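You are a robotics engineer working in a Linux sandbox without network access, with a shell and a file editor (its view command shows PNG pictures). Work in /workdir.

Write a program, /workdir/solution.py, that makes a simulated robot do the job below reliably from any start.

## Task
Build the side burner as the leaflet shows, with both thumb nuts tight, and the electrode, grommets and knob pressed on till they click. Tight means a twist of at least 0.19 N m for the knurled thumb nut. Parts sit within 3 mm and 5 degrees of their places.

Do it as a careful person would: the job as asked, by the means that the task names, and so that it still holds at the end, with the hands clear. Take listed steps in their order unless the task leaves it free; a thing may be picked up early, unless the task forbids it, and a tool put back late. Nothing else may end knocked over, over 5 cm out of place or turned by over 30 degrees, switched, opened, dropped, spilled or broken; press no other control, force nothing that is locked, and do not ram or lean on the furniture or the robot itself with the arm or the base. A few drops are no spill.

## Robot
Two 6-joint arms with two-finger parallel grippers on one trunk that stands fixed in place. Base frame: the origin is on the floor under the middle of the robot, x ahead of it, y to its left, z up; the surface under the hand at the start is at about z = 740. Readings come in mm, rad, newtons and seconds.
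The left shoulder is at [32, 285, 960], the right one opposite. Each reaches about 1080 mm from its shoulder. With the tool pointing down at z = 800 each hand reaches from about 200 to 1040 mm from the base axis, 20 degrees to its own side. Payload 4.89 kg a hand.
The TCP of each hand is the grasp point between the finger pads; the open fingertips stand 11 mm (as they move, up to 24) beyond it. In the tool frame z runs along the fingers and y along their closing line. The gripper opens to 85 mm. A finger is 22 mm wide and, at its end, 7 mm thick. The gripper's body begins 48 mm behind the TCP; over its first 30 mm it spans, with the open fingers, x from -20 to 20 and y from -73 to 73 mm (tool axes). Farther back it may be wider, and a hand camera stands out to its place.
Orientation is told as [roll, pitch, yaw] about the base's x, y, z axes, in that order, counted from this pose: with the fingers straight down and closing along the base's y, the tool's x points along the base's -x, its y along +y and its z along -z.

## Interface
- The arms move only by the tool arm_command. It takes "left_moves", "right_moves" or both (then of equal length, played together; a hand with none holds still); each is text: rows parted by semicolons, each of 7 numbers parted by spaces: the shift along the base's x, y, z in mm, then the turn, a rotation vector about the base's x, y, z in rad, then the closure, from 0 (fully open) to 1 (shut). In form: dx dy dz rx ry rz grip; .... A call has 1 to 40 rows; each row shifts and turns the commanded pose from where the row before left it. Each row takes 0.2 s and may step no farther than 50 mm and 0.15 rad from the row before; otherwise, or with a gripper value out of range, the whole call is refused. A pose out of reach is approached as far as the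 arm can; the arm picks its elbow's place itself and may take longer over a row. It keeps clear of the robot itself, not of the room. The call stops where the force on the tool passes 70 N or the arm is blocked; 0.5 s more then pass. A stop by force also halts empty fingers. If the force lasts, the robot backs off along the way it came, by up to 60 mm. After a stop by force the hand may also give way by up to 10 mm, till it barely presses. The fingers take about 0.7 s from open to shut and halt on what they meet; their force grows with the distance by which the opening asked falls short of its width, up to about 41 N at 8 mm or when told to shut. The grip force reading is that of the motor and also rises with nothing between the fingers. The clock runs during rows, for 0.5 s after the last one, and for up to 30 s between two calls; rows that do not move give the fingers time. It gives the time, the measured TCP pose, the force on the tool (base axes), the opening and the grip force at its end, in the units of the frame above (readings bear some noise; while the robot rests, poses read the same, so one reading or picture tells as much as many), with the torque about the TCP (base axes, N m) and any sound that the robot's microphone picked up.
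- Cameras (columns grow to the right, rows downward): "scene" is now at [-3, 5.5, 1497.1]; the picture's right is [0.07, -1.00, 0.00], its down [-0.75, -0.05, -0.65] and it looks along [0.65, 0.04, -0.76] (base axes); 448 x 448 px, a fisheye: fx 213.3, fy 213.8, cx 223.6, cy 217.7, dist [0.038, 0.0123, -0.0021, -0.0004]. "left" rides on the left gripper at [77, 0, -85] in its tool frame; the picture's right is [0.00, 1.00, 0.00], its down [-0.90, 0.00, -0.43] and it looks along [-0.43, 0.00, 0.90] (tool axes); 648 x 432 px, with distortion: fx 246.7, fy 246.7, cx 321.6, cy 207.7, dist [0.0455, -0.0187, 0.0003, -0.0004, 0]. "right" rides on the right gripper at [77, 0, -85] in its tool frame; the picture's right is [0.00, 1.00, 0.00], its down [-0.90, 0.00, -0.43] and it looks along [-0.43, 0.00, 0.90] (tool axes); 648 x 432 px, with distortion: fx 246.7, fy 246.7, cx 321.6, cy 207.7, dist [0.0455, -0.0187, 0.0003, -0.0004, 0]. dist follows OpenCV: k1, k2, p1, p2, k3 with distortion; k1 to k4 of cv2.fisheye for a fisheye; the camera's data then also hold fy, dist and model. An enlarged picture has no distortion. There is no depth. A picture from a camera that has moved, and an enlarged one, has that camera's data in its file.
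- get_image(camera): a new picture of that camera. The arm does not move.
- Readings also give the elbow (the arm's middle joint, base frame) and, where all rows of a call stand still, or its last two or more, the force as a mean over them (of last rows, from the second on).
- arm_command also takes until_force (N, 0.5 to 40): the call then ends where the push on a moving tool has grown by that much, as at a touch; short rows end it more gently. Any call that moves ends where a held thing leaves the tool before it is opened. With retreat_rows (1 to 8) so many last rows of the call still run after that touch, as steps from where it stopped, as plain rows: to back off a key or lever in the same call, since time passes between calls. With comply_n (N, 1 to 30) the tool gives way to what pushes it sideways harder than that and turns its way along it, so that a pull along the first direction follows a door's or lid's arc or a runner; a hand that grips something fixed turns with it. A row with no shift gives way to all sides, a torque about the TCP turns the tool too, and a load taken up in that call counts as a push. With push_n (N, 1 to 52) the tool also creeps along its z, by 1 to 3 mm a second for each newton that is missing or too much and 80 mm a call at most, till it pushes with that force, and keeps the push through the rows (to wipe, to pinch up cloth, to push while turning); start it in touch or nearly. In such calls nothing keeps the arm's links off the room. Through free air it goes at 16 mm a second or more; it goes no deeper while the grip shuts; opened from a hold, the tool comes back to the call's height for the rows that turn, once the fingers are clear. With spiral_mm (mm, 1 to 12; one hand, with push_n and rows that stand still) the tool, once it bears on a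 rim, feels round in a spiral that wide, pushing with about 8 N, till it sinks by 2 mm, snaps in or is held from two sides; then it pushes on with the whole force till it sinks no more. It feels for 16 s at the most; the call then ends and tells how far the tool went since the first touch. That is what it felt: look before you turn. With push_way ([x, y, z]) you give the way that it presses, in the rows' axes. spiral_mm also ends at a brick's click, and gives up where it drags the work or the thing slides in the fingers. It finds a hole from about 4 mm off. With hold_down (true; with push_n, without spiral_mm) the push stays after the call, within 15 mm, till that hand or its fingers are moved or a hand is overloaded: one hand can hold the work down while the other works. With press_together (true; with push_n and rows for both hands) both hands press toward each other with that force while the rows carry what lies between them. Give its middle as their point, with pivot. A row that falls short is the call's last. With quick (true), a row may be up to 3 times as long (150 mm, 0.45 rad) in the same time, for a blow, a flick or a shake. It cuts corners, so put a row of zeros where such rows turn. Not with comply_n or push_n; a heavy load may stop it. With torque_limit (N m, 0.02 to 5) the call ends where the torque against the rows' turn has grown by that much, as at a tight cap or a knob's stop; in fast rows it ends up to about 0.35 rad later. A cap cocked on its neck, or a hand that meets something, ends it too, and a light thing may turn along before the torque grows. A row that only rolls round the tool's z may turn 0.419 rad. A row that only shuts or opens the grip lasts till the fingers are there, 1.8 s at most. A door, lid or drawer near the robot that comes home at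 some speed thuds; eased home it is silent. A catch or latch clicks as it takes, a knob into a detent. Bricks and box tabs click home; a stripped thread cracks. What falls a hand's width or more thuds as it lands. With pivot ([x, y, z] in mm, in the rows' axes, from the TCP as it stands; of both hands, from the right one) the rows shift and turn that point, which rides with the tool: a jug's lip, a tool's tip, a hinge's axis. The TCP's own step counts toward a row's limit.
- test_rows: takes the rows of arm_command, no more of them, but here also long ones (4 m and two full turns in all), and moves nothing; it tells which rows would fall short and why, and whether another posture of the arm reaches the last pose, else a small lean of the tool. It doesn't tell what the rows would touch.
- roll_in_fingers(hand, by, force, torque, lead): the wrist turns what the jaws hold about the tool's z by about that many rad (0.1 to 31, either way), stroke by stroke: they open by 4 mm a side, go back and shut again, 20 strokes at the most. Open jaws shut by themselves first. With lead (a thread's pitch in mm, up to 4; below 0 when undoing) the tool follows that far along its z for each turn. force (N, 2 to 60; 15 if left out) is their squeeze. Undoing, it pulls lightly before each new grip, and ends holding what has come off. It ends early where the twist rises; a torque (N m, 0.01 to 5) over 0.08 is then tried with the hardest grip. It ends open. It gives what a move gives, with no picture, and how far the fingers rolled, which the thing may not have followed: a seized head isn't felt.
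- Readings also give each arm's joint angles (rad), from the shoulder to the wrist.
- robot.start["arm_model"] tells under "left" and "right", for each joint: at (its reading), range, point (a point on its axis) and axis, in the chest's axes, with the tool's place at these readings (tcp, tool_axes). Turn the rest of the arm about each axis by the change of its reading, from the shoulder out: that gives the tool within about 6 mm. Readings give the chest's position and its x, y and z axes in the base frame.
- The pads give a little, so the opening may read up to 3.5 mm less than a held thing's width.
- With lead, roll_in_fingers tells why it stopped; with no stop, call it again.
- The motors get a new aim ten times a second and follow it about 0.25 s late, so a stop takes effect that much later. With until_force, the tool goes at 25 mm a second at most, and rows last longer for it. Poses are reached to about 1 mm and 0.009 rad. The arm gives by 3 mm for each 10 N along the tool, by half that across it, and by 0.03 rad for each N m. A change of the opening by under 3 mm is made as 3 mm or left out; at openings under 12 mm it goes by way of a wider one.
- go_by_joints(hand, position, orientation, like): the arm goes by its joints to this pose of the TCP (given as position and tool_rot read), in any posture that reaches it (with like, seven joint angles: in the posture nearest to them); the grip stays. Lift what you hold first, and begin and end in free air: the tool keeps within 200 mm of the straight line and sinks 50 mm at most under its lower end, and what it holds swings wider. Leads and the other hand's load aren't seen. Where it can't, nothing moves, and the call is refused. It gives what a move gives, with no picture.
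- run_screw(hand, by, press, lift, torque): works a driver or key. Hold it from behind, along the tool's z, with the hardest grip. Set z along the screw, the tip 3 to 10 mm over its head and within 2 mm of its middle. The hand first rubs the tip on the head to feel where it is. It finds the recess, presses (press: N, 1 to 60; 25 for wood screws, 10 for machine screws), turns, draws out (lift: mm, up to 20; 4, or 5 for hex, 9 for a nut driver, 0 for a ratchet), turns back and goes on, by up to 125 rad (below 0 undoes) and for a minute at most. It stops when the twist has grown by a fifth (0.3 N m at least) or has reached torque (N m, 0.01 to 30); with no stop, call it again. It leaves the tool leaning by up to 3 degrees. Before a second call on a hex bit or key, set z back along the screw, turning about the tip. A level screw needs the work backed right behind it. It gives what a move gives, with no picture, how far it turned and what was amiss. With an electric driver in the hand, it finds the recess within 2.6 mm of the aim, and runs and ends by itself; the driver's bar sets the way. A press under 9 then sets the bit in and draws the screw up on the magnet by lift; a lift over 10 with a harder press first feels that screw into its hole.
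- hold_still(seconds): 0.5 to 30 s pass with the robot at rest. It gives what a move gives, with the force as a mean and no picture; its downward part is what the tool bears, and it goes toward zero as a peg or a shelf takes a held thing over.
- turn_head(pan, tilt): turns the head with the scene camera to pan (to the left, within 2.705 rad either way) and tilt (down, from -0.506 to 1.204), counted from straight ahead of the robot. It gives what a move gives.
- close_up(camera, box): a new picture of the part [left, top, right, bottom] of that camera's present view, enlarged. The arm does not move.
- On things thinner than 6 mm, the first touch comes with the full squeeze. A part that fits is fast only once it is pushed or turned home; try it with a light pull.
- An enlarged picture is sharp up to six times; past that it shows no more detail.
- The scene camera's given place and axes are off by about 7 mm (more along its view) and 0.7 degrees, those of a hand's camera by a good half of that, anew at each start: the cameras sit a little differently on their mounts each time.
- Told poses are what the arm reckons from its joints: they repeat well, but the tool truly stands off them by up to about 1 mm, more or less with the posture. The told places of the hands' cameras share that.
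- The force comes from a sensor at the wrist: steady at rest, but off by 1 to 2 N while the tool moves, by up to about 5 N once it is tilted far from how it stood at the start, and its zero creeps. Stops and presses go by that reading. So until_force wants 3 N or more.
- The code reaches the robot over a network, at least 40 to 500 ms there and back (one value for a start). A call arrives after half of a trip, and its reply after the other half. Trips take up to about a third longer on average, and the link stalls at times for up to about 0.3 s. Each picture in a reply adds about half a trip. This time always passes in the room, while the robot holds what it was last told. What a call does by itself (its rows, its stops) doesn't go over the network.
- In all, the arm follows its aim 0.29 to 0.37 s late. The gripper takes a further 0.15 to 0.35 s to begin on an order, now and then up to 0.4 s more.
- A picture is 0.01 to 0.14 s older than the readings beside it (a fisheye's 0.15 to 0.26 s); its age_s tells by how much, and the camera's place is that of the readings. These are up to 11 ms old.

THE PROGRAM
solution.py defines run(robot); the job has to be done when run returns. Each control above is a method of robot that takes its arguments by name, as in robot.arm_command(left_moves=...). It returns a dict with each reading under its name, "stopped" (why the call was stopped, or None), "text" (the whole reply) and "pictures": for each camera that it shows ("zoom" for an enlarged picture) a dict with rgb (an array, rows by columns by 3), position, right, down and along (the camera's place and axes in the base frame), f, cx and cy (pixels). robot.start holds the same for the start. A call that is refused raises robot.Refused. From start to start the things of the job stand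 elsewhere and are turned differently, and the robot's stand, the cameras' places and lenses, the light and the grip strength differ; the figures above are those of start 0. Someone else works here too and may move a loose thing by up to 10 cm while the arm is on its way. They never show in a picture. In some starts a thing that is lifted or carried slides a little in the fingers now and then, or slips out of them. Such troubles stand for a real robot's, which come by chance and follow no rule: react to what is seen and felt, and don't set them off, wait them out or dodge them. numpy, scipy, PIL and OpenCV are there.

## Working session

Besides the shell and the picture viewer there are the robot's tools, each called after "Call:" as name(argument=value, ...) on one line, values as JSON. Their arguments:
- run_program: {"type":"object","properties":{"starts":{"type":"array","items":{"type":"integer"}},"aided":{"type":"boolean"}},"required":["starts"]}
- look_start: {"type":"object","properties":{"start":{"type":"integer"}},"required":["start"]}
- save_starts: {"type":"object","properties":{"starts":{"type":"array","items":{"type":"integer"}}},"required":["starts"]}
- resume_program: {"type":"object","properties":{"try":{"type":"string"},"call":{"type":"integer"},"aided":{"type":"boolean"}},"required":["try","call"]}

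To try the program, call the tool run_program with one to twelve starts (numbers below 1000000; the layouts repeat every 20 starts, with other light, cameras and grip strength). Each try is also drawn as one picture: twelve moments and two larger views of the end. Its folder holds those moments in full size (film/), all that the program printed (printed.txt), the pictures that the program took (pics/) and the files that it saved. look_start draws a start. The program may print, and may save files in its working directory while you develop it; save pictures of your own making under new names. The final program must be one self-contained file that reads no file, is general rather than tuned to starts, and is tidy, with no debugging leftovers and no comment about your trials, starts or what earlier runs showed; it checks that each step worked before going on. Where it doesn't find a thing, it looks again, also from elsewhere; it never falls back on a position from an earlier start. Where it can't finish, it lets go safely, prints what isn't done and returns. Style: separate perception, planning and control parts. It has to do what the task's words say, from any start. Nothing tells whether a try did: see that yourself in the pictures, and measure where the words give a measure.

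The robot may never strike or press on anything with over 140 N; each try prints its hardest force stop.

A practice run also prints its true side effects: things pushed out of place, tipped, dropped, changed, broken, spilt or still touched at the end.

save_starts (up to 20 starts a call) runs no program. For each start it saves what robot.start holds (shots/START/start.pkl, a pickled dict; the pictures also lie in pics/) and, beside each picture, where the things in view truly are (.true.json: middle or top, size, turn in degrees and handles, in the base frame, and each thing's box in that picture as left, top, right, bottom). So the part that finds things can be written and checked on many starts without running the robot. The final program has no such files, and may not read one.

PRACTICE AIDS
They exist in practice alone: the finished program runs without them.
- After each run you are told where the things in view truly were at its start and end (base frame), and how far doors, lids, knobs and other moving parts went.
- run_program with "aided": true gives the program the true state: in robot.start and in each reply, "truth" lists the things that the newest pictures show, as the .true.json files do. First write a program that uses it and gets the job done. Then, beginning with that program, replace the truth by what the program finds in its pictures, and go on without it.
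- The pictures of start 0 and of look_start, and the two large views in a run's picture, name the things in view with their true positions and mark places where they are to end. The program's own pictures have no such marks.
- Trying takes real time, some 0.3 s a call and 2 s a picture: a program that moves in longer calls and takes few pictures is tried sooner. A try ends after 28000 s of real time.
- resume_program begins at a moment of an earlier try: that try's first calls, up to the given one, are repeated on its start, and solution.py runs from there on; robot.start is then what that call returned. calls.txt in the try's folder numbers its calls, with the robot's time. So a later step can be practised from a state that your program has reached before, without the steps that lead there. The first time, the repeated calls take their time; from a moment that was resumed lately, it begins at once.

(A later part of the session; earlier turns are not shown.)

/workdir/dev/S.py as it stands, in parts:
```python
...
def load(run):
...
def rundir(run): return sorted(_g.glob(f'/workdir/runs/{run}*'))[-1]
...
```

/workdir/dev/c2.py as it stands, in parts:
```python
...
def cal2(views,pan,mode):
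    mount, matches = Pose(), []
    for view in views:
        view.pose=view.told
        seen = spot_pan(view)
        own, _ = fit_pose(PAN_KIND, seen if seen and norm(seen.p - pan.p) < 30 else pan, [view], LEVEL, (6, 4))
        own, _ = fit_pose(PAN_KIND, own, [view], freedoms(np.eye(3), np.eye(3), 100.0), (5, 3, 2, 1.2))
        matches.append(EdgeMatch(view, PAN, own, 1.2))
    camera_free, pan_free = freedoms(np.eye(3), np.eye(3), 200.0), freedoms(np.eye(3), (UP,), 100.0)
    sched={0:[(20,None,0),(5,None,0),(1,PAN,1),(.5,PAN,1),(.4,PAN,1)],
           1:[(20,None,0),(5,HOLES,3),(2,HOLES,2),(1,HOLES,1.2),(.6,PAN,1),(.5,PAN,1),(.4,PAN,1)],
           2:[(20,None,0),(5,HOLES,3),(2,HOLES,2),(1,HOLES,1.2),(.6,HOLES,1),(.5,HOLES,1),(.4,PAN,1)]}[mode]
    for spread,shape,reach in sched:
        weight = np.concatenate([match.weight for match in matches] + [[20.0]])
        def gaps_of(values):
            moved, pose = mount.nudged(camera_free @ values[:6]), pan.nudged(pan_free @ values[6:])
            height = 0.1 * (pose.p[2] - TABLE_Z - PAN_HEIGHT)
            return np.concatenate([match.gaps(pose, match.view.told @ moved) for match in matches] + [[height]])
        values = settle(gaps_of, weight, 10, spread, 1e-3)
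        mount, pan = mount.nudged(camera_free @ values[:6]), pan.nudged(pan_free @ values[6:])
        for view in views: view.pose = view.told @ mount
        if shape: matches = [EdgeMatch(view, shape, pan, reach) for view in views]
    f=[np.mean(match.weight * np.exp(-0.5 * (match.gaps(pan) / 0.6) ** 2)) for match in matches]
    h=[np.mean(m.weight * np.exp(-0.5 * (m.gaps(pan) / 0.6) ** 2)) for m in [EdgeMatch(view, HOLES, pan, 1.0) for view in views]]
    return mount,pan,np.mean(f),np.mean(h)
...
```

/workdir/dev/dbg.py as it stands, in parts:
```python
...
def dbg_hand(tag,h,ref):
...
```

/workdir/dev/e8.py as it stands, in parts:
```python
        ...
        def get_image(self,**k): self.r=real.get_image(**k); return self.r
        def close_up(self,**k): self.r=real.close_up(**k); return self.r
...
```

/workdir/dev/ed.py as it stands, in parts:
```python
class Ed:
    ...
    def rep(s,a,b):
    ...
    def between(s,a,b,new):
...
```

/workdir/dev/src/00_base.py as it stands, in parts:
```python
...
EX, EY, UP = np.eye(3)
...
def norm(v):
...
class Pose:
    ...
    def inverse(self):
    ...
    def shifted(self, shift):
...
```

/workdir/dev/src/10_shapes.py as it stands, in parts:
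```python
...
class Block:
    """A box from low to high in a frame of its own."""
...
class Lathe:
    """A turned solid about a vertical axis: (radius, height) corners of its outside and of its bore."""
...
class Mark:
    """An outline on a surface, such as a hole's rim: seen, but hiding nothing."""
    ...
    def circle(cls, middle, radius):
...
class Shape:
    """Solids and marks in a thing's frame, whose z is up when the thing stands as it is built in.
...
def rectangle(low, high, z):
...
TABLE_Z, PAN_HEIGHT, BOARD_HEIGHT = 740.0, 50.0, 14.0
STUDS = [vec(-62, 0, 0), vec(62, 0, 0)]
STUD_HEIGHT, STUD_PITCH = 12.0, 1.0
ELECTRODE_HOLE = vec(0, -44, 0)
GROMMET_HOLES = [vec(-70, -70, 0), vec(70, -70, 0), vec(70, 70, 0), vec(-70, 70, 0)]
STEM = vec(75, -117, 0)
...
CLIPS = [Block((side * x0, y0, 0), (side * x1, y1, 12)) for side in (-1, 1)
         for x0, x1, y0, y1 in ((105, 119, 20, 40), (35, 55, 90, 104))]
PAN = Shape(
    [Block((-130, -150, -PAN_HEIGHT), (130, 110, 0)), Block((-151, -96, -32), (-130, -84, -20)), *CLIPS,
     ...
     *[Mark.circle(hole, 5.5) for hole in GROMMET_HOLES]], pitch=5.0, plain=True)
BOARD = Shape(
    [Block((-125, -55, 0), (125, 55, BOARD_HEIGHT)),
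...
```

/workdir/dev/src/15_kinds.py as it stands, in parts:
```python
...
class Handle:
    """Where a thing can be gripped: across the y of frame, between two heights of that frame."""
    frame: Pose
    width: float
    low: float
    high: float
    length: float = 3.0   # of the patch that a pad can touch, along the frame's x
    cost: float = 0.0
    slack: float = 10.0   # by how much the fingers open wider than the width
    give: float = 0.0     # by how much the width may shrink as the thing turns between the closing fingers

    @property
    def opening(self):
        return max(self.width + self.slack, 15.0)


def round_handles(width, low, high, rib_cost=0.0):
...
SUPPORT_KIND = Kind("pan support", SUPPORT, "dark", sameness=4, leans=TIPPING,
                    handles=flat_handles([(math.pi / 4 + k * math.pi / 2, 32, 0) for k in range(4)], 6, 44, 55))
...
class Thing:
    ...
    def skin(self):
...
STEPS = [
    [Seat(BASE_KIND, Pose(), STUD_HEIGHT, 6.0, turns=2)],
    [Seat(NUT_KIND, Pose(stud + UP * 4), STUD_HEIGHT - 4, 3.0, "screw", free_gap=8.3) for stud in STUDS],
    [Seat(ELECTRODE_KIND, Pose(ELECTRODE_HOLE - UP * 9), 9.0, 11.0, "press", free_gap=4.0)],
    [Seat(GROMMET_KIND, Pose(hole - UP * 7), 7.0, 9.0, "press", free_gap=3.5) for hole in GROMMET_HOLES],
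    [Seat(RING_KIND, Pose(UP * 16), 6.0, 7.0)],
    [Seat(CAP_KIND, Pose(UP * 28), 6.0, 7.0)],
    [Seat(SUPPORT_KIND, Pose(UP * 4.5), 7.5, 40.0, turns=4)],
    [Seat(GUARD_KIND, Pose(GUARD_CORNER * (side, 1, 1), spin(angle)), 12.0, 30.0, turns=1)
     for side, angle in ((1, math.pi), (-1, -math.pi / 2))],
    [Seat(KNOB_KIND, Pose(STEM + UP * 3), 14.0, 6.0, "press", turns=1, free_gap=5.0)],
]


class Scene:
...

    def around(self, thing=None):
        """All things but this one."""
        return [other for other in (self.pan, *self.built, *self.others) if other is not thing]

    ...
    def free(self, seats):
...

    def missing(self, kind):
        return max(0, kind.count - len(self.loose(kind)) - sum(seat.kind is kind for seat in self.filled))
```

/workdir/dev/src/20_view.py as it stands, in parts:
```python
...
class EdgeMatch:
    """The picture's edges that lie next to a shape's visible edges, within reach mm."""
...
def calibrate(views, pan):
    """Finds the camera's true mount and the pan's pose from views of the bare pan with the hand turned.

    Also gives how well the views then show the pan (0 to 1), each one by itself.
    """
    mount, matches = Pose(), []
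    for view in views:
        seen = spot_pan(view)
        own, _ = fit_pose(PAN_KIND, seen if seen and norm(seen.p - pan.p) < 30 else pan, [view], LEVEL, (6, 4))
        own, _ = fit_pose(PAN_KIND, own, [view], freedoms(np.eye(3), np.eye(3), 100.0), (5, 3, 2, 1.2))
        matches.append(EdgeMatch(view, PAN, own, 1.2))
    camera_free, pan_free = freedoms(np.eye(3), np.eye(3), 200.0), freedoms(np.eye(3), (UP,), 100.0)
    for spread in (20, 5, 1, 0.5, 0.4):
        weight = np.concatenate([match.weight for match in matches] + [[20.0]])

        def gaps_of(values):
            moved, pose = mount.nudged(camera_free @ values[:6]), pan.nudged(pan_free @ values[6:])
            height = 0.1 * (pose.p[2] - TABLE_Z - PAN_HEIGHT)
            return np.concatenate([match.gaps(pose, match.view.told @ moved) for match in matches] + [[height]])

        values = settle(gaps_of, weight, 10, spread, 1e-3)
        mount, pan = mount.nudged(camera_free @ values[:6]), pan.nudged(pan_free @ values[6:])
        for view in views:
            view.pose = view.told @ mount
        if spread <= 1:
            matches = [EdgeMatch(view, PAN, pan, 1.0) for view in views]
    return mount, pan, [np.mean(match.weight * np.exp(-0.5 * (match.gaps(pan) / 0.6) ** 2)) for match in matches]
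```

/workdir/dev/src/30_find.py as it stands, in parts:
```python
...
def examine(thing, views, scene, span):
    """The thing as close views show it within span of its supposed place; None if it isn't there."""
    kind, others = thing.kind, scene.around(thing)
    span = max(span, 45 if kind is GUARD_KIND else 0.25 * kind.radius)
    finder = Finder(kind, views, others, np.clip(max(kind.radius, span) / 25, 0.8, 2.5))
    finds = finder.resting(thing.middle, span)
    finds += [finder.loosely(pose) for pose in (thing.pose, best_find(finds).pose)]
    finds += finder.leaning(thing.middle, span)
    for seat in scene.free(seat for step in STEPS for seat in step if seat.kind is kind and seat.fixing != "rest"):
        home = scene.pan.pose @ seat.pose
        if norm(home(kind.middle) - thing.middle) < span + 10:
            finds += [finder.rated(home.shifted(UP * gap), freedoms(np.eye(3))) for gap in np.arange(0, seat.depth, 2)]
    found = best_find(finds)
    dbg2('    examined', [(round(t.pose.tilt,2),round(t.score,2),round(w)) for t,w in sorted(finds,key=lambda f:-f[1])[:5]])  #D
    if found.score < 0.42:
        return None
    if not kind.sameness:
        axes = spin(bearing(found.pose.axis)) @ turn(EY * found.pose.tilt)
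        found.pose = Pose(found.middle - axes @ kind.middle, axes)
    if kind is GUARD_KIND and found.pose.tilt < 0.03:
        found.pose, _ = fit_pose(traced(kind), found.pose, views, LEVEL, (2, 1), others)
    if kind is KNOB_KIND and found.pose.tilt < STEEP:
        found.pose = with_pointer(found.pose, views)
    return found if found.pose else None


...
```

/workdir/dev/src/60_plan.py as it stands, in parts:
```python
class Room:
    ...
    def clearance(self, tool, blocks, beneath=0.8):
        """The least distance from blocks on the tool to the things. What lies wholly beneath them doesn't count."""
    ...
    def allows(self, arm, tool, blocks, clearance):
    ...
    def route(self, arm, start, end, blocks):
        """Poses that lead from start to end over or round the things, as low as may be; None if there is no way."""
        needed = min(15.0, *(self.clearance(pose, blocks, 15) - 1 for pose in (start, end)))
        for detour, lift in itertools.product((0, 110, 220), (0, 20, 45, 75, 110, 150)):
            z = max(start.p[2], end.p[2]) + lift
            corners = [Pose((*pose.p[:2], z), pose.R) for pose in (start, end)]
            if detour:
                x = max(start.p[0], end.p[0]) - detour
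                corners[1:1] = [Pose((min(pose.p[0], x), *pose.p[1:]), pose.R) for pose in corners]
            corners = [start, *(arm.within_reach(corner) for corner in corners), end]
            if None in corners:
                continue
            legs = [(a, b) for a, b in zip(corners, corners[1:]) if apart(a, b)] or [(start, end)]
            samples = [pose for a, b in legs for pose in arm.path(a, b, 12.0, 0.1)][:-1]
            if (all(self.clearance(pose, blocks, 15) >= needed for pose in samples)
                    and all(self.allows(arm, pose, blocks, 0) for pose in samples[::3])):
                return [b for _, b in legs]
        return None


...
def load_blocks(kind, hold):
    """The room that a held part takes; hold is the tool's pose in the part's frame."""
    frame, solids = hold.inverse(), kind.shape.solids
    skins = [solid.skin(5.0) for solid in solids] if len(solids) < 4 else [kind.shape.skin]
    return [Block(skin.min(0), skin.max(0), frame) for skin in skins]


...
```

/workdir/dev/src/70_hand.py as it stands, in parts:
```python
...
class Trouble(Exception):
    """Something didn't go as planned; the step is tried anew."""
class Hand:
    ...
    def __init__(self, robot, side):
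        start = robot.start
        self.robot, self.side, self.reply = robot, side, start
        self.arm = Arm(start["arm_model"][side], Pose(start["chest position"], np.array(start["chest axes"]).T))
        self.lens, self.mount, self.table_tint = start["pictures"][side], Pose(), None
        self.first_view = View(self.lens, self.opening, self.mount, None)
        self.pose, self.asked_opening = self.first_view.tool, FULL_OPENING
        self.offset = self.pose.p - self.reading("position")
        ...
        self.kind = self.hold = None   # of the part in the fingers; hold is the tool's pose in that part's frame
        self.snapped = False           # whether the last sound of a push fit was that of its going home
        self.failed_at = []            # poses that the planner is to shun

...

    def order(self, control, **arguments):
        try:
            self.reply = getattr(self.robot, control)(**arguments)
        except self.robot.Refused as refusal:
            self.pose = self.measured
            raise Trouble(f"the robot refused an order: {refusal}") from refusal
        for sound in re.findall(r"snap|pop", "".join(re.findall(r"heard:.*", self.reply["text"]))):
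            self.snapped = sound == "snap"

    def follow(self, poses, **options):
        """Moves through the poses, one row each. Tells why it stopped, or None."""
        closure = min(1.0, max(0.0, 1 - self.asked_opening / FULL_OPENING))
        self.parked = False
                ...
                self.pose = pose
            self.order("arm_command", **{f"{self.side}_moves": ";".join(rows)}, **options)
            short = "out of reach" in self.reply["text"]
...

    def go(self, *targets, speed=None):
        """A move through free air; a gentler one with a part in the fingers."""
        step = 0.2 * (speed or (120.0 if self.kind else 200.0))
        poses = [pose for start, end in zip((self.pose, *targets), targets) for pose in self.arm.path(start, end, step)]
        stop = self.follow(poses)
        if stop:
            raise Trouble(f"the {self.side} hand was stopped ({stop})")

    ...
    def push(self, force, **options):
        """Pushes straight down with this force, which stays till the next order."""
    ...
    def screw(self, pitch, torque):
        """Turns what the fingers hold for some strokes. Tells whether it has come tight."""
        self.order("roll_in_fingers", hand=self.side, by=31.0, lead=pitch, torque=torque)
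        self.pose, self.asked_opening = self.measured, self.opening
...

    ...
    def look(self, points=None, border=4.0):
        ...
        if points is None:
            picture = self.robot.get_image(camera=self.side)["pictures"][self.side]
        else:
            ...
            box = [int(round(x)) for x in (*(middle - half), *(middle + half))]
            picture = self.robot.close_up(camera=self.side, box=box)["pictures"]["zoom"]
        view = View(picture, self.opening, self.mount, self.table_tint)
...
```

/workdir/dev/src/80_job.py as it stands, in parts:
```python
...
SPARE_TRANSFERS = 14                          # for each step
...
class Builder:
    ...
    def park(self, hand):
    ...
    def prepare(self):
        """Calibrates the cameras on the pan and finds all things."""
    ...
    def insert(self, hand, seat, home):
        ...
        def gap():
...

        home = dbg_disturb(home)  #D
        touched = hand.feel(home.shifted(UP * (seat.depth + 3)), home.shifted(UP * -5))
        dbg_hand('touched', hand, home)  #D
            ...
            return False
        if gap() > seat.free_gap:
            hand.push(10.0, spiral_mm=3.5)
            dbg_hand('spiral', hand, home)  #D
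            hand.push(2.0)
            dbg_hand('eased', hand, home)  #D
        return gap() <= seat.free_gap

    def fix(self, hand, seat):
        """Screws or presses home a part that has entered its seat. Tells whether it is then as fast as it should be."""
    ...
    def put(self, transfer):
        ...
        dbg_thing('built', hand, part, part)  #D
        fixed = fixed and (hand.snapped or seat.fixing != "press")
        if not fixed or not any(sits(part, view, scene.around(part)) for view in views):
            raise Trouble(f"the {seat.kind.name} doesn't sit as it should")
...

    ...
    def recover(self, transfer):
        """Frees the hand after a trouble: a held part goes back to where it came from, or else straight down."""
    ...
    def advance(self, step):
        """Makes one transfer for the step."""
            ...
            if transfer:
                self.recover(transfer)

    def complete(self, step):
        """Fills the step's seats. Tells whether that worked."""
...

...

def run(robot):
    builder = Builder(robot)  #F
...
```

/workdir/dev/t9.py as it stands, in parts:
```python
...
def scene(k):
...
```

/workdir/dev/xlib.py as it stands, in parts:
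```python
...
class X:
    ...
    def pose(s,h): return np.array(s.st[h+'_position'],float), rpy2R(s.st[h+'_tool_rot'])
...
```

```bash
cd /workdir/dev; cat > c4.py <<'E'
from S import *
import sys
run,name=sys.argv[1:3]
f=open(rundir(run)+'/views.pkl','rb'); last=None;k=0
while True:
    try: side,pic,op,mp,mR,tt,truth,n=pickle.load(f)
    except EOFError: break
    t=[(t['centre'],t['yaw'],t['tilt']) for t in truth if t['name'].endswith(name)]
    if t and t!=last: print('c',n,'v',k,side,t); last=t
    k+=1
E
python c4.py 023_start311 'burner pan'; W=200 ./rg 023_start311 255 335 '.' | cut -c1-200; cat /workdir/runs/023_start311/printed.txt | tail -20
```

```text
c 3 v 0 left [([690.0, 38.0, 773.0], -91.0, 0)]
c 105 v 45 right [([690.0, 37.0, 773.0], -91.0, 0)]
c 275 v 105 left [([690.0, 28.0, 773.0], -91.0, 0)]
c 328 v 128 left [([690.0, 24.0, 773.0], -91.0, 0)]
c255 v98 gripped l d [1.1 0.0 0.2] r [0.0 0.0 0] F [0 0.9 0.2] w 58 g [37]
c258 v99     held ([0.2 1.9 0.3] [0 0] 0.8) ([-0.5 1.8 1.4] [-0.0 0] 0.7)
c258 v99 held l cap [714.3 29.9 853] moved [0.8 1.8 -0.3] tilt 0.1 yaw -30.6 s 1 TRUE [-3.3 0.1 2] 1 60 (847 864)
c260 v101     pan [-0.0 -0.4 0] 0.0 0.4 [-0.0 0.0 0] 0.3
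c261 v101    ~ arm_ until_force=5 stopped in row 15 (left hand): FORCE
c261 v101 touched l d [0.8 0.0 -2.3] r [0.0 -0.0 -0.0] F [0.6 -0.2 0.4] w 58 g [37.6]
c264 v102 built l cap [712.2 27.4 825.5] moved [0 0 0] tilt 0 yaw -30.7 s 1 TRUE [-2.2 0.6 -0.5] 0 60 (818 833)
c264 v102     sits [-0.7 0.2 0] 0.5 0.7 1.
c268 v104 studied l pan support [747.7 360.1 763.5] moved [0.2 -0.3 -4] tilt 0.7 yaw -2.4 s 1.0 TRUE [-0.7 0.9 3.5] 0 178 (740 795)
c268 v104 == transfer pan support left cost 3.7 grasp [724.4 338.7 804.3] (0.7 [-0.0 0.0 0]) put [689.9 50.3 862.3] (-0.7 [0 0 0]) seat
c270 v105     confirm [-0.4 1.8 0] 0.4 0.8
c272 v105 gripped l d [-0.2 0.0 0.4] r [-0.0 -0.0 -0.0] F [0.2 -1 0] w 5.9 g [36.6]
c275 v106     held ([0.3 1.4 -0.6] [0 0] 0.4) ([0.8 2.2 0.4] [-0.0 -0] 0.5)
c275 v106 held l pan support [712.7 28.9 852] moved [0.8 1.2 0.6] tilt 0.2 yaw -90.5 s 1 TRUE [-2.7 1.1 3] 0 90 (827 883)
c277 v108     pan [-0.8 -1.9 0] -0.0 0.2 [0.0 0.2 0] 0.1
c277 v108 TROUBLE the pan isn't where it was
c280 v109     held ([0.0 0.4 -0.0] [0 0] 0.5) ([-1.1 0.4 -0.7] [0.0 -0] 0.5)
c280 v109 held l pan support [748.4 362 788.7] moved [-0.3 0.2 0.0] tilt 0.4 yaw -2.4 s 1 TRUE [-0.4 -2 2.3] 1 178 (762 820)
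c281 v109    ~ arm_ until_force=5 stopped in row 11 (left hand): FORCE
c281 v109 set down l d [-0.2 -0.2 1.1] r [0.0 -0.0 0.0] F [0 0.2 -4.6] w 5.9 g [36.2]
c316 v125 scene leaf[945 59 872]T0.0s0.7 boar[608 -261 753]T0.0s1.3 guar[920 -315 768]T0.0s0.8 guar[468 130 768]T0.0s0.7 knob[540 -275 753]T3.1s0.3 supp[747 362 765]T0.0s1.0
c321 v127 studied l pan support [748.8 359.6 763.2] moved [1.6 -2.6 -1.7] tilt 0.7 yaw -1.8 s 1.1 TRUE [-0.8 0.4 3.8] 0 178 (740 795)
c321 v127 == transfer pan support left cost 3.7 grasp [725.8 338.1 804] (0.7 [-0.0 0.0 0]) put [687.5 40.8 862.3] (-0.8 [0 0 0]) seat
c323 v128     confirm [-0.4 1.9 0] 0.4 0.7
c325 v128 gripped l d [-0.0 -0.4 0.5] r [0.0 -0.0 0] F [0.1 -0.1 2.1] w 5.9 g [36.3]
c328 v129     held ([1.8 1.5 -0.2] [0 0] 0.4) ([-0.7 1.9 -0] [0.0 -0] 0.4)
c328 v129 held l pan support [709.9 20.2 852.1] moved [-0.1 2.3 0.2] tilt 0.4 yaw -90.7 s 1 TRUE [-2.9 0.8 -0.0] 6 89 (814 890)
c330 v131     pan [2.2 -4.1 0] -0.0 0.4 [-0 0.0 0] 0.3
c331 v131    ~ arm_ until_force=5 stopped in row 6 (left hand): FORCE
c331 v131 touched l d [-0.6 2 16.9] r [0 -0.0 0.0] F [0.2 0.1 -5.9] w 5.9 g [36.2]
c334 v132     held ([-0.2 -0.0 0.1] [0 0] 0.4) ([-0.6 -0.0 1.1] [0.0 0] 0.4)
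c334 v132 held l pan support [711.1 14 852] moved [0.1 -0.2 -0.1] tilt 0.2 yaw -91.4 s 1 TRUE [-3.1 1 0.0] 6 89 (814 890)
The burner is built.
```

```bash
cd /workdir/dev; W=220 ./rg 023_start301 335 375 '.' 
```

```text
c335 v127 gripped l d [0.2 -0.2 0.5] r [0.0 -0.0 0.0] F [-1.1 0.4 2.3] w 57.1 g [29.7]
c338 v128     held ([-0.3 -0.2 0.9] [0 0] 0.8) ([-0.2 -0.2 0.8] [0 -0] 0.8)
c338 v128 held l cap [668.9 -65.7 852.4] moved [0.2 -0.3 -0.9] tilt 0.3 yaw -35.8 s 1 TRUE [-0.9 1.7 0.6] 0 -136 (845 861)
c340 v130     pan [0.2 -0.3 0] 0.0 0.6 [-0.1 -0 0] 0.6
c341 v130    ~ arm_ until_force=5 stopped in row 14 (left hand): FORCE
c341 v130 touched l d [0.6 0.0 -0.4] r [0.0 0.0 -0.0] F [-1.4 0.9 3] w 57.1 g [30.2]
c344 v131 built l cap [669.3 -65.5 825.5] moved [0 0 0] tilt 0 yaw -36.1 s 1 TRUE [-0.3 1.5 -0.5] 0 -137 (818 833)
c344 v131     sits [-0.1 0.4 0] 0.7 0.7 1.
c348 v133 studied l pan support [646.3 207.5 767.5] moved [-0.3 -0.0 0] tilt 0 yaw 80.6 s 1.1 TRUE [-0.3 1.5 -0.5] 0 -99 (740 795)
c348 v133 == transfer pan support left cost 3.4 grasp [627.7 233.4 807.9] (-0.9 [0 0 0]) put [649.2 -40.6 862.4] (-0.8 [0 0 0]) seat
c350 v134     confirm [-0.3 0 0] 0.5 0.8
c352 v134 gripped l d [0.7 0.1 0.5] r [0.0 -0 0.0] F [-0.7 1.2 2.9] w 6 g [29.5]
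c355 v135     held ([-0.6 -0.0 1.5] [0 0] 0.5) ([1.1 -0.2 1.4] [-0.0 -0] 0.6)
c355 v135 held l pan support [669.2 -64.8 851.9] moved [-0.2 -0.0 0.2] tilt 2.9 yaw 83.9 s 1 TRUE [-0.2 0.8 -0.9] 0 -96 (823 879)
c357 v137     pan [0.2 0.0 0] -0.0 0.5 [-0.1 0.1 0] 0.6
c358 v137    ~ arm_ until_force=5 stopped in row 13 (left hand): FORCE
c358 v137 touched l d [0.0 0.0 2.7] r [-0.0 0.0 0.0] F [-2.5 2.6 -1.5] w 6 g [29.5]
c359 v137    ~ arm_ push_n=10 spiral_mm=3.5 the left went: [-1.2, -0.4, -1.9] | heard: pop, pop
c359 v137 spiral l d [-1.6 0.2 -1.4] r [0 -0.0 0.0] F [-1.4 1.1 8.3] w 6.5 g [29.3]
c360 v137 eased l d [-1.3 0.2 -1] r [0.0 0.0 0.0] F [1.3 -0.2 -5.4] w 6.5 g [29.9]
c363 v138 built l pan support [669.4 -65.2 822] moved [0 0 0] tilt 0 yaw 83.8 s 1 TRUE [-1.4 1.2 0.0] 0 -96 (794 850)
c363 v138     sits [-0.5 -0.3 0] 0.4 0.7 0.7
c368 v140 studied r wind guard [702.2 -304.3 767.5] moved [0.3 1.9 0] tilt 0 yaw 178.1 s 1.2 TRUE [0.8 1.3 -0.5] 0 -92 (740 795)
c368 v140 == transfer wind guard right cost 3.8 grasp [753.1 -283.9 796.7] (1.5 [0 0 0]) put [726 -184.1 846.7] (-0.1 [0 0 0]) seat
c370 v141     confirm [0.4 -0.3 0] 0.9 0.6
c372 v141 gripped r d [-0.1 0.6 -0.0] r [0.0 -0.0 0.0] F [0.3 0.6 0.5] w 2.9 g [25.7]
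c375 v142     held ([0.0 0.0 0.0] [0 0] 0.3) ([0.0 0.0 0.0] [0 0] 0.3)
c375 v142 held r wind guard [709.4 -132 851.7] moved [-0.0 0.0 -0.0] tilt 0.4 yaw 84 s 1 TRUE [-0.4 -1 0.3] 0 174 (824 880)
```

```bash
cd /workdir/runs; grep -l pop */dbg.txt; grep -H -B3 -A2 'pop' 02*/dbg.txt 01[5-9]*/dbg.txt | grep -v '@\|checkpoint' | cut -c1-220 | head -50; echo; for f in 02*/dbg.txt; do awk '/== transfer/{k=$6" "$7} /touched/{ if (k=="pan support") print FILENAME, $0} /spiral /{ if (k=="pan support") print FILENAME, $0}' $f; done | cut -c1-140
```

```text
015_start7/dbg.txt
016_start7/dbg.txt
022_start200/dbg.txt
022_start206/dbg.txt
022_start212/dbg.txt
023_start301/dbg.txt
022_start200/dbg.txt-c1335 v580 t2954 == transfer wind guard right cost 9.467 grasp [920.3 -348.1 796.7] (-0.521 [0.0 0.0 0.0]) put [611.7 21.0 846.8] (1.588 [0.0 0.0 0.0]) seat
022_start200/dbg.txt-c1337 v581 t2958     confirm [-0.2 0.3 0.0] 0.95 0.65
022_start200/dbg.txt-c1339 v581 t2965 gripped r d [0.2 0.0598 -0.2] r [-0.00446 0.0 -0.00411] F [-1.0 -0.7 0.0] w 2.7 g [40.4]
022_start200/dbg.txt:c1341 v581 t2972    ~ arm_ heard: pop, pop, pop
022_start200/dbg.txt-c1342 v582 t2972     held ([-0.07 -0.3 -0.05] [0.0 0.0] 0.24) ([-0.07 -0.3 -0.05] [0.0 0.0] 0.24)
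022_start200/dbg.txt-c1342 v582 t2972 held r wind guard [667.1 38.7 855.0] moved [0.3 0.0716 0.0495] tilt 1.3 yaw -0.5 s 1. TRUE [-1.1 -6.7 -4.0] 13 88. (811. 891.)
--
022_start206/dbg.txt-c1064 v447 t2307 == transfer wind guard right cost 8.431 grasp [763.0 -388.9 796.7] (-1.48 [0.0 0.0 0.0]) put [523.0 -117.9 846.8] (1.499 [0.0 0.0 0.0]) seat
022_start206/dbg.txt-c1066 v448 t2313     confirm [0.9 -0.2 0.0] 0.87 0.57
022_start206/dbg.txt-c1068 v448 t2320 gripped r d [-0.2 0.2 -0.2] r [-0.00199 -0.0 0.00517] F [0.7 1.7 -0.6] w 2.9 g [32.2]
022_start206/dbg.txt:c1070 v448 t2328    ~ arm_ heard: pop, pop, pop
022_start206/dbg.txt-c1071 v449 t2328     held ([-0.05 0.02 -0.03] [0.0 0.0] 0.13) ([-0.05 0.02 -0.03] [0.0 0.0] 0.13)
--
022_start212/dbg.txt-c1343 v593 t2452 == transfer wind guard right cost 4.537 grasp [859.1 -147.6 796.7] (1.745 [0.0 0.0 0.0]) put [811.9 -81.2 846.5] (-0.019 [0.0 0.0 0.0]) seat
022_start212/dbg.txt-c1345 v594 t2456     confirm [0.5 0.2 0.0] 0.95 0.65
022_start212/dbg.txt-c1347 v594 t2462 gripped r d [-0.2 0.1 0.8] r [0.000705 -0.00394 0.00607] F [0.4 0.4 -0.1] w 2.8 g [31.1]
022_start212/dbg.txt:c1349 v594 t2468    ~ arm_ heard: pop, pop, pop
022_start212/dbg.txt-c1350 v595 t2468     held ([0.0 0.0 0.0] [0.0 0.0] 0.) ([0.0 0.0 0.0] [0.0 0.0] 0.)
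--
023_start301/dbg.txt-c357 v137 t1077     pan [0.2 0.05 0.0] -0.001 0.57 [-0.1 0.1 0.0] 0.61
023_start301/dbg.txt-c358 v137 t1082    ~ arm_ until_force=5.0 stopped in row 13 (left hand): FORCE
023_start301/dbg.txt-c358 v137 t1082 touched l d [0.00481 0.0468 2.7] r [-0.00237 0.00235 0.00218] F [-2.5 2.6 -1.5] w 6. g [29.5]
023_start301/dbg.txt:c359 v137 t1099    ~ arm_ push_n=10.0 spiral_mm=3.5 the left went: [-1.2, -0.4, -1.9] | heard: pop, pop
023_start301/dbg.txt-c359 v137 t1099 spiral l d [-1.6 0.2 -1.4] r [0.0 -0.000764 0.027] F [-1.4 1.1 8.3] w 6.5 g [29.3]
023_start301/dbg.txt-c360 v137 t1100 eased l d [-1.3 0.2 -1.0] r [0.00196 0.00332 0.0281] F [1.3 -0.2 -5.4] w 6.5 g [29.9]
--
015_start7/dbg.txt-c333 v137 t904 spiral r d [1.7 -0.9 4.0] r [-0.00611 -0.00399 0.000723] F [-0.8 -1.6 0.4] w 38.4 g [33.0]
015_start7/dbg.txt-c334 v137 t907    ~ arm_command {'push_n': 36.0, 'push_way': [0.0, 0.0, -1.0]} heard: snap
015_start7/dbg.txt-c334 v137 t907 pressed r d [2.3 -1.4 -7.9] r [-0.00251 -0.00392 -0.0] F [-10.3 -10.3 36.2] w 38.4 g [32.6]
015_start7/dbg.txt:c335 v137 t909    ~ arm_command {} heard: pop
015_start7/dbg.txt-c337 v137 t911    ~ close_up {'camera': 'right', 'box': [250, 164, 383, 253]} 4.89 times; it has an f, cx and cy of its own
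015_start7/dbg.txt-c337 v138 t911 built r knob [534.5 -18.4 806.3] moved [0.0 0.0 0.0] tilt 0. yaw -92.6 s 1. TRUE [0.5 -0.6 0.7] 0 -93. (794. 821.)
--
016_start7/dbg.txt-c341 v7 t919 s r d [0.6 -0.4 -10.2] r [-0.00611 -0.00582 -0.0] F [-10.0 -9.0 31.7] w 38.4 g [33.0]
016_start7/dbg.txt-c342 v7 t921 push36 comply r d [0.5 -0.5 -10.2] r [-0.00437 -0.0105 -0.0] F [-0.7 0.0 35.9] w 38.4 g [33.0]
016_start7/dbg.txt-c343 v7 t922 s r d [0.5 -0.5 -10.2] r [-0.00437 -0.0105 -0.0] F [-0.9 -0.1 35.8] w 38.4 g [32.6]
016_start7/dbg.txt:c344 v7 t925    ~ arm_ heard: pop
016_start7/dbg.txt-c346 v8 t927 built r knob [534.4 -18.4 806.2] moved [0.0 0.0 0.0] tilt 0. yaw -92.7 s 1. TRUE [-0.4 -0.6 0.8] 0 -92. (794. 821.)

021_start103/dbg.txt c346 v134 t939 touched l d [0.0534 0.0438 2.5] r [-0.00169 -0.0042 -0.00537] F [-0.6 -1.2 -6.5] w 6. g [30.8]
021_start117/dbg.txt c300 v112 t885 touched l d [0.2 0.1 2.9] r [-0.00449 -0.00334 -0.00426] F [1.0 -0.3 -4.9] w 5.9 g [38.4]
021_start117/dbg.txt c301 v112 t890 spiral l d [-1.3 1.2 -2.0] r [-0.0261 -0.0198 0.000835] F [0.5 0.8 -0.7] w 5.9 g [38.1]
022_start200/dbg.txt c1275 v555 t2837 touched l d [0.4 0.5 0.0456] r [0.0 -0.00151 0.00144] F [0.0 0.6 -5.2] w 6. g [44.8]
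022_start202/dbg.txt c959 v412 t2133 touched l d [0.1 0.0582 2.2] r [0.00129 0.00283 -0.0] F [0.8 1.4 -5.4] w 6. g [35.1]
022_start203/dbg.txt c1356 v587 t2592 touched l d [0.1 0.0027 -1.5] r [0.00865 -0.000744 0.00228] F [-0.5 -2.6 -5.6] w 6. g [33.3]
022_start204/dbg.txt c1008 v443 t1999 touched l d [-0.3 -0.0123 3.4] r [-0.00621 -0.00488 0.00124] F [1.3 -0.3 -4.2] w 6. g [33.6]
022_start204/dbg.txt c1009 v443 t2006 spiral l d [-1.6 1.5 -2.1] r [-0.0206 -0.0231 0.00412] F [1.4 -1.9 -4.4] w 6. g [33.4]
022_start206/dbg.txt c932 v389 t2058 touched l d [-0.4 0.5 4.0] r [0.000578 -0.00215 -0.00306] F [0.0 1.1 -5.0] w 6.1 g [36.5]
022_start206/dbg.txt c933 v389 t2063 spiral l d [0.5 -0.6 0.7] r [-0.00505 -0.00175 0.00574] F [-0.1 0.9 -3.1] w 6.1 g [36.8]
022_start210/dbg.txt c941 v411 t2037 touched l d [0.1 -0.3 10.2] r [-0.0 -0.00328 -0.00215] F [0.6 -1.1 -6.0] w 6. g [34.2]
022_start210/dbg.txt c942 v411 t2043 spiral l d [-1.6 1.6 3.1] r [-0.0267 -0.0291 -0.00213] F [-0.1 0.5 -3.1] w 6. g [34.4]
022_start210/dbg.txt c949 v414 t2051 touched l d [0.7 0.4 7.3] r [-0.00362 -0.00606 -0.00176] F [0.6 -0.8 -5.8] w 6. g [33.9]
022_start210/dbg.txt c950 v414 t2058 spiral l d [-2.3 1.3 3.6] r [-0.0229 -0.0361 -0.00159] F [2.6 0.0 -6.1] w 6. g [34.1]
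022_start210/dbg.txt c957 v417 t2066 touched l d [0.1 0.4 7.4] r [-0.00769 -0.00196 -0.00245] F [0.1 -0.3 -6.7] w 6. g [34.6]
022_start210/dbg.txt c958 v417 t2078 spiral l d [-2.0 1.3 4.1] r [-0.0206 -0.0312 -0.0] F [2.8 -0.6 -5.4] w 6. g [33.7]
022_start212/dbg.txt c1195 v524 t2204 touched l d [0.6 0.9 6.7] r [-0.00721 -0.00606 -0.00348] F [-0.6 0.1 -4.9] w 6. g [35.5]
022_start212/dbg.txt c1196 v524 t2211 spiral l d [-1.8 2.2 2.4] r [-0.0312 -0.0316 -0.0104] F [1.9 -1.4 -3.7] w 6. g [35.1]
022_start214/dbg.txt c959 v393 t2089 touched l d [0.3 0.0928 -1.6] r [-0.00644 -0.006 0.00436] F [-0.4 0.8 -3.0] w 5.9 g [35.0]
023_start301/dbg.txt c358 v137 t1082 touched l d [0.00481 0.0468 2.7] r [-0.00237 0.00235 0.00218] F [-2.5 2.6 -1.5] w 6. g [29.5]
023_start301/dbg.txt c359 v137 t1099 spiral l d [-1.6 0.2 -1.4] r [0.0 -0.000764 0.027] F [-1.4 1.1 8.3] w 6.5 g [29.3]
023_start305/dbg.txt c375 v143 t1182 touched l d [-0.00387 0.3 -1.2] r [-0.0 -0.00156 0.00355] F [0.5 -0.6 -4.6] w 6. g [30.4]
023_start309/dbg.txt c362 v135 t1183 touched l d [0.1 -0.0404 -1.0] r [-0.00245 -0.00212 0.00126] F [-0.4 1.5 -4.6] w 5.9 g [31.3]
023_start311/dbg.txt c331 v131 t970 touched l d [-0.6 2.0 16.9] r [0.0 -0.00082 0.00295] F [0.2 0.1 -5.9] w 5.9 g [36.2]
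023_start311/dbg.txt c337 v134 t977 touched l d [0.0492 -0.3 1.0] r [-0.00315 -0.00469 -0.0] F [-0.2 0.6 -5.9] w 5.9 g [36.3]
023_start313/dbg.txt c356 v137 t1140 touched l d [-0.2 -0.5 -1.8] r [0.00191 0.00192 0.0058] F [0.0 0.1 -4.8] w 5.9 g [27.6]
023_start315/dbg.txt c274 v102 t930 touched l d [0.0345 -1.0 -0.7] r [0.00486 0.00439 0.00259] F [0.4 -1.1 -5.7] w 6. g [32.7]
023_start317/dbg.txt c304 v114 t999 touched l d [0.1 -0.3 -0.5] r [-0.00146 0.0 0.00122] F [0.1 -0.4 -4.7] w 5.9 g [36.1]
023_start318/dbg.txt c428 v161 t1270 touched l d [-0.5 0.00113 2.3] r [-0.00555 -0.00818 -0.00129] F [0.6 -0.5 -5.6] w 6. g [26.3]
```

```bash
cd /workdir/dev; W=250 ./rg 022_start200 1270 1345 'scene|TROUBLE|studied|transfer|INJECT|touched|built|STEP|pop|sits'; echo; W=250 ./rg 022_start206 925 1075 'scene|TROUBLE|studied|transfer|INJECT|touched|built|STEP|pop|sits'; echo;  W=250 ./rg 022_start212 1190 1352 'scene|TROUBLE|studied|transfer|INJECT|touched|built|STEP|pop|sits'
```

```text
c1275 v555 touched l d [0.4 0.5 0.0] r [0 -0.0 0.0] F [0 0.6 -5.2] w 6 g [44.8]
c1278 v556     sits [-0.3 0.3 0] 0.4 0.5
c1278 v556 built l pan support [707.3 109.1 822] moved [0 0 0] tilt 0 yaw 1 s 1 TRUE [1.7 -0.1 1] 1 91 (794 852)
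c1278 v556 STEP pan support left 0
c1283 v558 studied r wind guard [813.5 -229.3 767.5] moved [-0.4 -0.2 0] tilt 0 yaw 119.2 s 0.9 TRUE [1.5 0.3 -0.5] 0 -151 (740 795)
c1283 v558 == transfer wind guard right cost 4.4 grasp [868 -224.2 796.7] (2.0 [0 0 0]) put [640.2 -4 846.8] (0.0 [0 0 0]) seat
c1289 v559 INJECT wind guard at [687.1 2.9 896]
c1289 v559 TROUBLE DROPPED
c1324 v575 scene leaf[998 91 872]T0.0s0.7 boar[659 -211 753]T0.0s0.8 guar[916 -404 768]T0.0s0.4 knob[553 -99 753]T0.0s0.5 guar[830 -353 768]T0.0s0.2 grom[670 -48 749]T1.6s0.6
c1335 v580 studied r wind guard [916.7 -403.8 767.5] moved [0.4 -0.1 0] tilt 0 yaw -119.8 s 0.7 TRUE [-0.7 1.8 -0.5] 0 -30 (740 795)
c1335 v580 == transfer wind guard right cost 9.4 grasp [920.3 -348.1 796.7] (-0.5 [0 0 0]) put [611.7 21 846.8] (1.5 [0 0 0]) seat
c1341 v581    ~ arm_ heard: pop, pop, pop
c1344 v584 TROUBLE the pan isn't where it was

c932 v389 touched l d [-0.4 0.5 4] r [0.0 -0.0 -0.0] F [0 1.1 -5] w 6.1 g [36.5]
c937 v390     sits [-0.4 0.2 0] 0.4 0.6
c937 v390 built l pan support [625.9 -38.5 822] moved [0 0 0] tilt 0 yaw 85.9 s 1.
c937 v390 STEP pan support left 0
c942 v392 studied r wind guard [730.9 -286.6 767.5] moved [0.0 -0.2 0] tilt 0 yaw -100.1 s 0.8
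c942 v392 == transfer wind guard right cost 3.7 grasp [685.5 -256 796.7] (-1.7 [0 0 0]) put [549 -145.3 846.8] (-0.0 [0 0 0]) seat
c948 v393 TROUBLE the right hand was stopped (stopped in row 6 (right hand): the held thing left the tool; the commanded pose is now the measured one)
c983 v409 scene leaf[914 -97 872]T0.0s0.7 boar[559 -361 753]T0.0s0.8 guar[716 -418 768]T0.0s0.5 knob[436 -352 753]T0.0s0.5 nut[505 -217 752]T1.6s0.4 cap[619 482 748]T0.0s0.4 guar[721 -317 768]T0.0s0.1
c988 v411 studied wind guard NONE at [720.8 -316.7 767.5] TRUE None yaw 5.4
c988 v411 TROUBLE the wind guard isn't where it was seen
c1021 v427 scene leaf[914 -97 872]T0.0s0.7 boar[559 -361 753]T0.0s0.8 guar[716 -418 768]T0.0s0.5 knob[436 -352 753]T0.0s0.5 nut[505 -217 752]T1.6s0.4 cap[619 482 748]T0.0s0.4 guar[720 -317 768]T0.0s0.0
c1026 v429 studied wind guard NONE at [720.3 -316.6 767.5] TRUE None yaw 5.4
c1026 v429 TROUBLE the wind guard isn't where it was seen
c1059 v445 scene leaf[914 -97 872]T0.0s0.7 boar[559 -361 753]T0.0s0.8 guar[716 -418 768]T0.0s0.5 knob[436 -352 753]T0.0s0.5 nut[505 -217 752]T1.6s0.4 cap[619 482 748]T0.0s0.4 guar[748 -314 768]T0.0s0.0
c1064 v447 studied r wind guard [715.3 -418 767.5] moved [-0.9 -0.2 0] tilt 0 yaw -174.8 s 0.8
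c1064 v447 == transfer wind guard right cost 8.4 grasp [763 -388.9 796.7] (-1.4 [0 0 0]) put [523 -117.9 846.8] (1.4 [0 0 0]) seat
c1070 v448    ~ arm_ heard: pop, pop, pop
c1073 v451 TROUBLE the pan isn't where it was

c1195 v524 touched l d [0.6 0.9 6.7] r [-0.0 -0.0 -0.0] F [-0.6 0.1 -4.9] w 6 g [35.5]
c1198 v524 INJECT pan support at [743.6 32.6 855.5]
c1198 v524 TROUBLE DROPPED
c1233 v540 scene leaf[1001 64 872]T0.0s0.6 boar[659 -261 753]T0.0s0.8 guar[813 -177 768]T0.0s0.4 knob[779 -415 753]T0.0s0.4 guar[1009 -330 768]T0.0s0.4
c1239 v543 TROUBLE no pan support is to be seen within reach
c1272 v559 scene leaf[1001 64 872]T0.0s0.6 boar[659 -261 753]T0.0s0.8 guar[813 -177 768]T0.0s0.4 knob[779 -415 753]T0.0s0.4 guar[1009 -330 768]T0.0s0.4 elec[1060 -175 746]T1.6s0.3
c1272 v559 TROUBLE no pan support is to be seen within reach
c1305 v575 scene leaf[1001 64 872]T0.0s0.6 boar[659 -261 753]T0.0s0.8 guar[813 -177 768]T0.0s0.4 knob[779 -415 753]T0.0s0.4 guar[1009 -330 768]T0.0s0.4 nut[1021 -286 752]T1.6s0.1
c1305 v575 TROUBLE no pan support is to be seen within reach
c1305 v575 STEP pan support left 1
c1338 v591 scene leaf[1001 64 872]T0.0s0.6 boar[659 -261 753]T0.0s0.8 guar[813 -177 768]T0.0s0.4 knob[779 -415 753]T0.0s0.4 guar[1009 -330 768]T0.0s0.4
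c1343 v593 studied r wind guard [813.5 -178.1 767.5] moved [0.0 -0.7 0] tilt 0 yaw -170 s 0.8 TRUE [0.5 2.1 -0.5] 0 -80 (740 795)
c1343 v593 == transfer wind guard right cost 4.5 grasp [859.1 -147.6 796.7] (1.7 [0 0 0]) put [811.9 -81.2 846.5] (-0.0 [0 0 0]) seat
c1349 v594    ~ arm_ heard: pop, pop, pop
c1352 v597 TROUBLE the pan isn't where it was
```

```bash
cd /workdir/dev; cp -r src src_bak3; cat > e9.py <<'E'
from ed import Ed
with Ed('src/10_shapes.py') as e:
    e.between('PAN = Shape(','BOARD = Shape(','''PAN_HOLES = [Mark.circle(STEM + UP * 1.5, 11), Mark.circle(ELECTRODE_HOLE, 4.5),
             *[Mark.circle(hole, 5.5) for hole in GROMMET_HOLES]]
PAN = Shape(
    [Block((-130, -150, -PAN_HEIGHT), (130, 110, 0)), Block((-151, -96, -32), (-130, -84, -20)), *CLIPS,
     Lathe([(4, 0), (4, 17)], at=STEM), *[Lathe([(3, 0), (3, STUD_HEIGHT)], at=stud) for stud in STUDS]],
    [rectangle((-130, -150), (130, 110), 0), *PAN_HOLES], pitch=5.0, plain=True)
''')
with Ed('src/20_view.py') as e:
    e.rep('''    for spread in (20, 5, 1, 0.5, 0.4):
''','''    holes = Shape(PAN.solids, PAN_HOLES, pitch=5.0, plain=True)
    for spread, shape in ((20, None), (5, holes), (2, holes), (1, holes), (0.6, PAN), (0.5, PAN), (0.4, PAN)):
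''')
    e.rep('''        if spread <= 1:
            matches = [EdgeMatch(view, PAN, pan, 1.0) for view in views]
''','''        if shape:
            matches = [EdgeMatch(view, shape, pan, np.clip(spread, 1, 3)) for view in views]
''')
with Ed('src/60_plan.py') as e:
    e.rep('''        needed = min(15.0, *(self.clearance(pose, blocks, 15) - 1 for pose in (start, end)))
''','''        at_ends = [(pose.p, self.clearance(pose, blocks, 15) - 1) for pose in (start, end)]

        def clear(pose):
            needed = min(15.0, *(least + 0.1 * norm((pose.p - place)[:2]) for place, least in at_ends))
            return self.clearance(pose, blocks, 15) >= needed

''')
    e.rep('''            if (all(self.clearance(pose, blocks, 15) >= needed for pose in samples)
                    and all(self.allows(arm, pose, blocks, 0) for pose in samples[::3])):
''','''            if all(map(clear, samples)) and all(self.allows(arm, pose, blocks, 0) for pose in samples[::3]):
''')
    e.rep('''    frame, solids = hold.inverse(), kind.shape.solids
    skins = [solid.skin(5.0) for solid in solids] if len(solids) < 4 else [kind.shape.skin]
''','''    frame, skins = hold.inverse(), [solid.skin(5.0) for solid in kind.shape.solids]
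''')
with Ed('src/15_kinds.py') as e:
    e.rep('7.5, 40.0, turns=4)','7.5, 40.0, turns=4, free_gap=4.0)')
    e.rep('''    def missing(self, kind):''','''    def reopen(self):
        """Counts the push fits as loose again, and the support that stands in them."""
        for seat, part in zip(list(self.filled), self.built):
            if seat.fixing == "press" or seat.kind is SUPPORT_KIND:
                self.filled.remove(seat)
                self.others.append(part)

    def missing(self, kind):''')
with Ed('src/70_hand.py') as e:
    e.rep('''        self.snapped = False           # whether the last sound of a push fit was that of its going home
''','''        self.snapped = False           # whether the part that it works on was heard to click home
        self.popped = False            # whether some other push fit was heard to come loose
''')
    e.between('    def order(self','    def follow(self','''    def order(self, control, **arguments):
        try:
            reply = getattr(self.robot, control)(**arguments)
        except self.robot.Refused as refusal:
            self.pose = self.measured
            raise Trouble(f"the robot refused an order: {refusal}") from refusal
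        for sound in re.findall(r"snap|pop", "".join(re.findall(r"heard:.*", reply["text"]))):
            self.popped = self.popped or (sound == "pop" and not self.snapped)
            self.snapped = sound == "snap"
        return reply

''')
    e.rep('''            self.order("arm_command"''','''            self.reply = self.order("arm_command"''')
    e.rep('''        self.order("roll_in_fingers"''','''        self.reply = self.order("roll_in_fingers"''')
    e.rep('''self.robot.get_image(camera=self.side)''','''self.order("get_image", camera=self.side)''')
    e.rep('''self.robot.close_up(camera=self.side, box=box)''','''self.order("close_up", camera=self.side, box=box)''')
    e.rep('''        """A move through free air; a gentler one with a part in the fingers."""''','''        """A move through free air, gentler with a part in the fingers; it ends with the arm at rest."""''')
    e.rep('''        stop = self.follow(poses)
''','''        stop = self.follow(poses + poses[-1:] * 2)
''')
with Ed('src/80_job.py') as e:
    e.rep('home.shifted(UP * -5))','home.shifted(UP * -7))')
    e.rep('''        if gap() > seat.free_gap:
''','''        if seat.fixing == "rest" and 1 < gap() < seat.depth - 2.5:
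            hand.push(8.0)
            hand.push(2.0)
            dbg_hand('pushed', hand, home)  #D
        if gap() > seat.free_gap:
''')
    e.rep('''            dbg_hand('eased', hand, home)  #D
''','''            dbg_hand('eased', hand, home)  #D
        if hand.popped:
            raise Trouble("a push fit has come loose")
''')
    e.rep('''        fixed = fixed and (hand.snapped or seat.fixing != "press")
''','''        fixed, hand.snapped = fixed and (hand.snapped or seat.fixing != "press"), False
''')
    e.between('''    def complete(self, step):''','''def run(robot):''','''        if any(hand.popped for hand in self.hands):
            self.scene.reopen()
            for hand in self.hands:
                hand.popped = False

    def complete(self, step):
        """Works at the step till its seats are filled or an earlier one has come undone."""
        for hand in self.hands:
            hand.failed_at.clear()
        for _ in range(SPARE_TRANSFERS + 2 * len(step)):
            self.advance(step)
            if self.scene.next_step is not step:
                return
        raise Trouble(f"the {step[0].kind.name} can't be built in")

    def build(self):
        """Gives the seats that are left without their part."""
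        try:
            self.prepare()
            for _ in range(3 * len(STEPS)):
                if self.scene.next_step:
                    self.complete(self.scene.next_step)
        except Trouble as trouble:
            print(f"Giving up, as {trouble}.")
        for hand in self.hands:
            with contextlib.suppress(Trouble):
                self.park(hand)
        return self.scene.free(SEATS) if self.scene else SEATS


''')
    e.rep('''                self.recover(transfer)

        if any''','''                self.recover(transfer)
        if any''')
with Ed('src/15_kinds.py') as e:
    e.rep('''free_gap=5.0)],
]
''','''free_gap=5.0)],
]
SEATS = [seat for step in STEPS for seat in step]
''')
    e.rep('''    def around(self, thing=None):''','''    @property
    def next_step(self):
        return next(filter(self.free, STEPS), None)

    def around(self, thing=None):''')
with Ed('src/30_find.py') as e:
    e.rep('seat for step in STEPS for seat in step if seat.kind is kind','seat for seat in SEATS if seat.kind is kind')
E
PYTHONPATH=. python e9.py; cat ed.py; cat v3.py; sed -n '/def advance/,$p' src/80_job.py
```

```text
class Ed:
    def __init__(s,p): s.p='/workdir/dev/'+p; s.s=open(s.p).read()
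    def rep(s,a,b):
        assert s.s.count(a)==1,(s.s.count(a),a); s.s=s.s.replace(a,b); return s
    def between(s,a,b,new):
        assert s.s.count(a)==1,(s.s.count(a),a); i=s.s.index(a); j=s.s.index(b,i) if b else len(s.s); s.s=s.s[:i]+new+s.s[j:]; return s
    def __enter__(s): return s
    def __exit__(s,t,*a):
        if t is None: open(s.p,'w').write(s.s)
# planner test on the first scenes of the layouts
from v1 import *
from v1 import _g,_scene_of,_SEATS
def first_scene(k): return _scene_of(pickle.load(open(f'cases/first_{k}.pkl','rb')))
def one(k):
    H=hands(k); sc=first_scene(k); out=f'L{k}'; t0=time.time()
    if sc is None: return out+' no scene'
    for t in sc.others: canon(t)
    for seat in _SEATS:
        th=min(sc.loose(seat.kind),key=lambda t:norm(t.middle-sc.pan.pose(seat.pose.p))); ok,o=chain(H,sc,th,seat)
        if not ok or o.count('(')>1 or float(re.findall(r'[lr](\d+)',o)[0])>9: out+=' |'+th.kind.name.split()[-1][:4]+o
        sc.others.remove(th); sc.filled.append(seat)
    return out+f' total {time.time()-t0:.0f}s'
if __name__=='__main__':
    print(*pmap(one,[int(a) for a in sys.argv[1:]] or range(20)),sep='\n')
    def advance(self, step):
        """Makes one transfer for the step."""
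        transfer = None
        try:
            dbg_checkpoint(self)  #D
            transfer = self.choose(step)
            dbg_transfer(transfer)  #D
            self.take(transfer)
            if transfer.goal.seat:
                self.put(transfer)
            else:
                self.set_down(transfer.hand, self.carry(transfer.hand, transfer.goal, transfer.target))
        except Trouble as trouble:
            print(f"Trying anew, as {trouble}.")  #F
            dbg('TROUBLE', trouble)  #D
            if transfer:
                self.recover(transfer)
        if any(hand.popped for hand in self.hands):
            self.scene.reopen()
            for hand in self.hands:
                hand.popped = False

    def complete(self, step):
        """Works at the step till its seats are filled or an earlier one has come undone."""
        for hand in self.hands:
            hand.failed_at.clear()
        for _ in range(SPARE_TRANSFERS + 2 * len(step)):
            self.advance(step)
            if self.scene.next_step is not step:
                return
        raise Trouble(f"the {step[0].kind.name} can't be built in")

    def build(self):
        """Gives the seats that are left without their part."""
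        try:
            self.prepare()
            for _ in range(3 * len(STEPS)):
                if self.scene.next_step:
                    self.complete(self.scene.next_step)
        except Trouble as trouble:
            print(f"Giving up, as {trouble}.")
        for hand in self.hands:
            with contextlib.suppress(Trouble):
                self.park(hand)
        return self.scene.free(SEATS) if self.scene else SEATS


def run(robot):
    builder = Builder(robot)  #F
    builder = dbg_builder(robot)  #D
    left = builder.build()
    print("Not done: " + ", ".join(seat.kind.name for seat in left) if left else "The burner is built.")
    dbg_end()  #D
```

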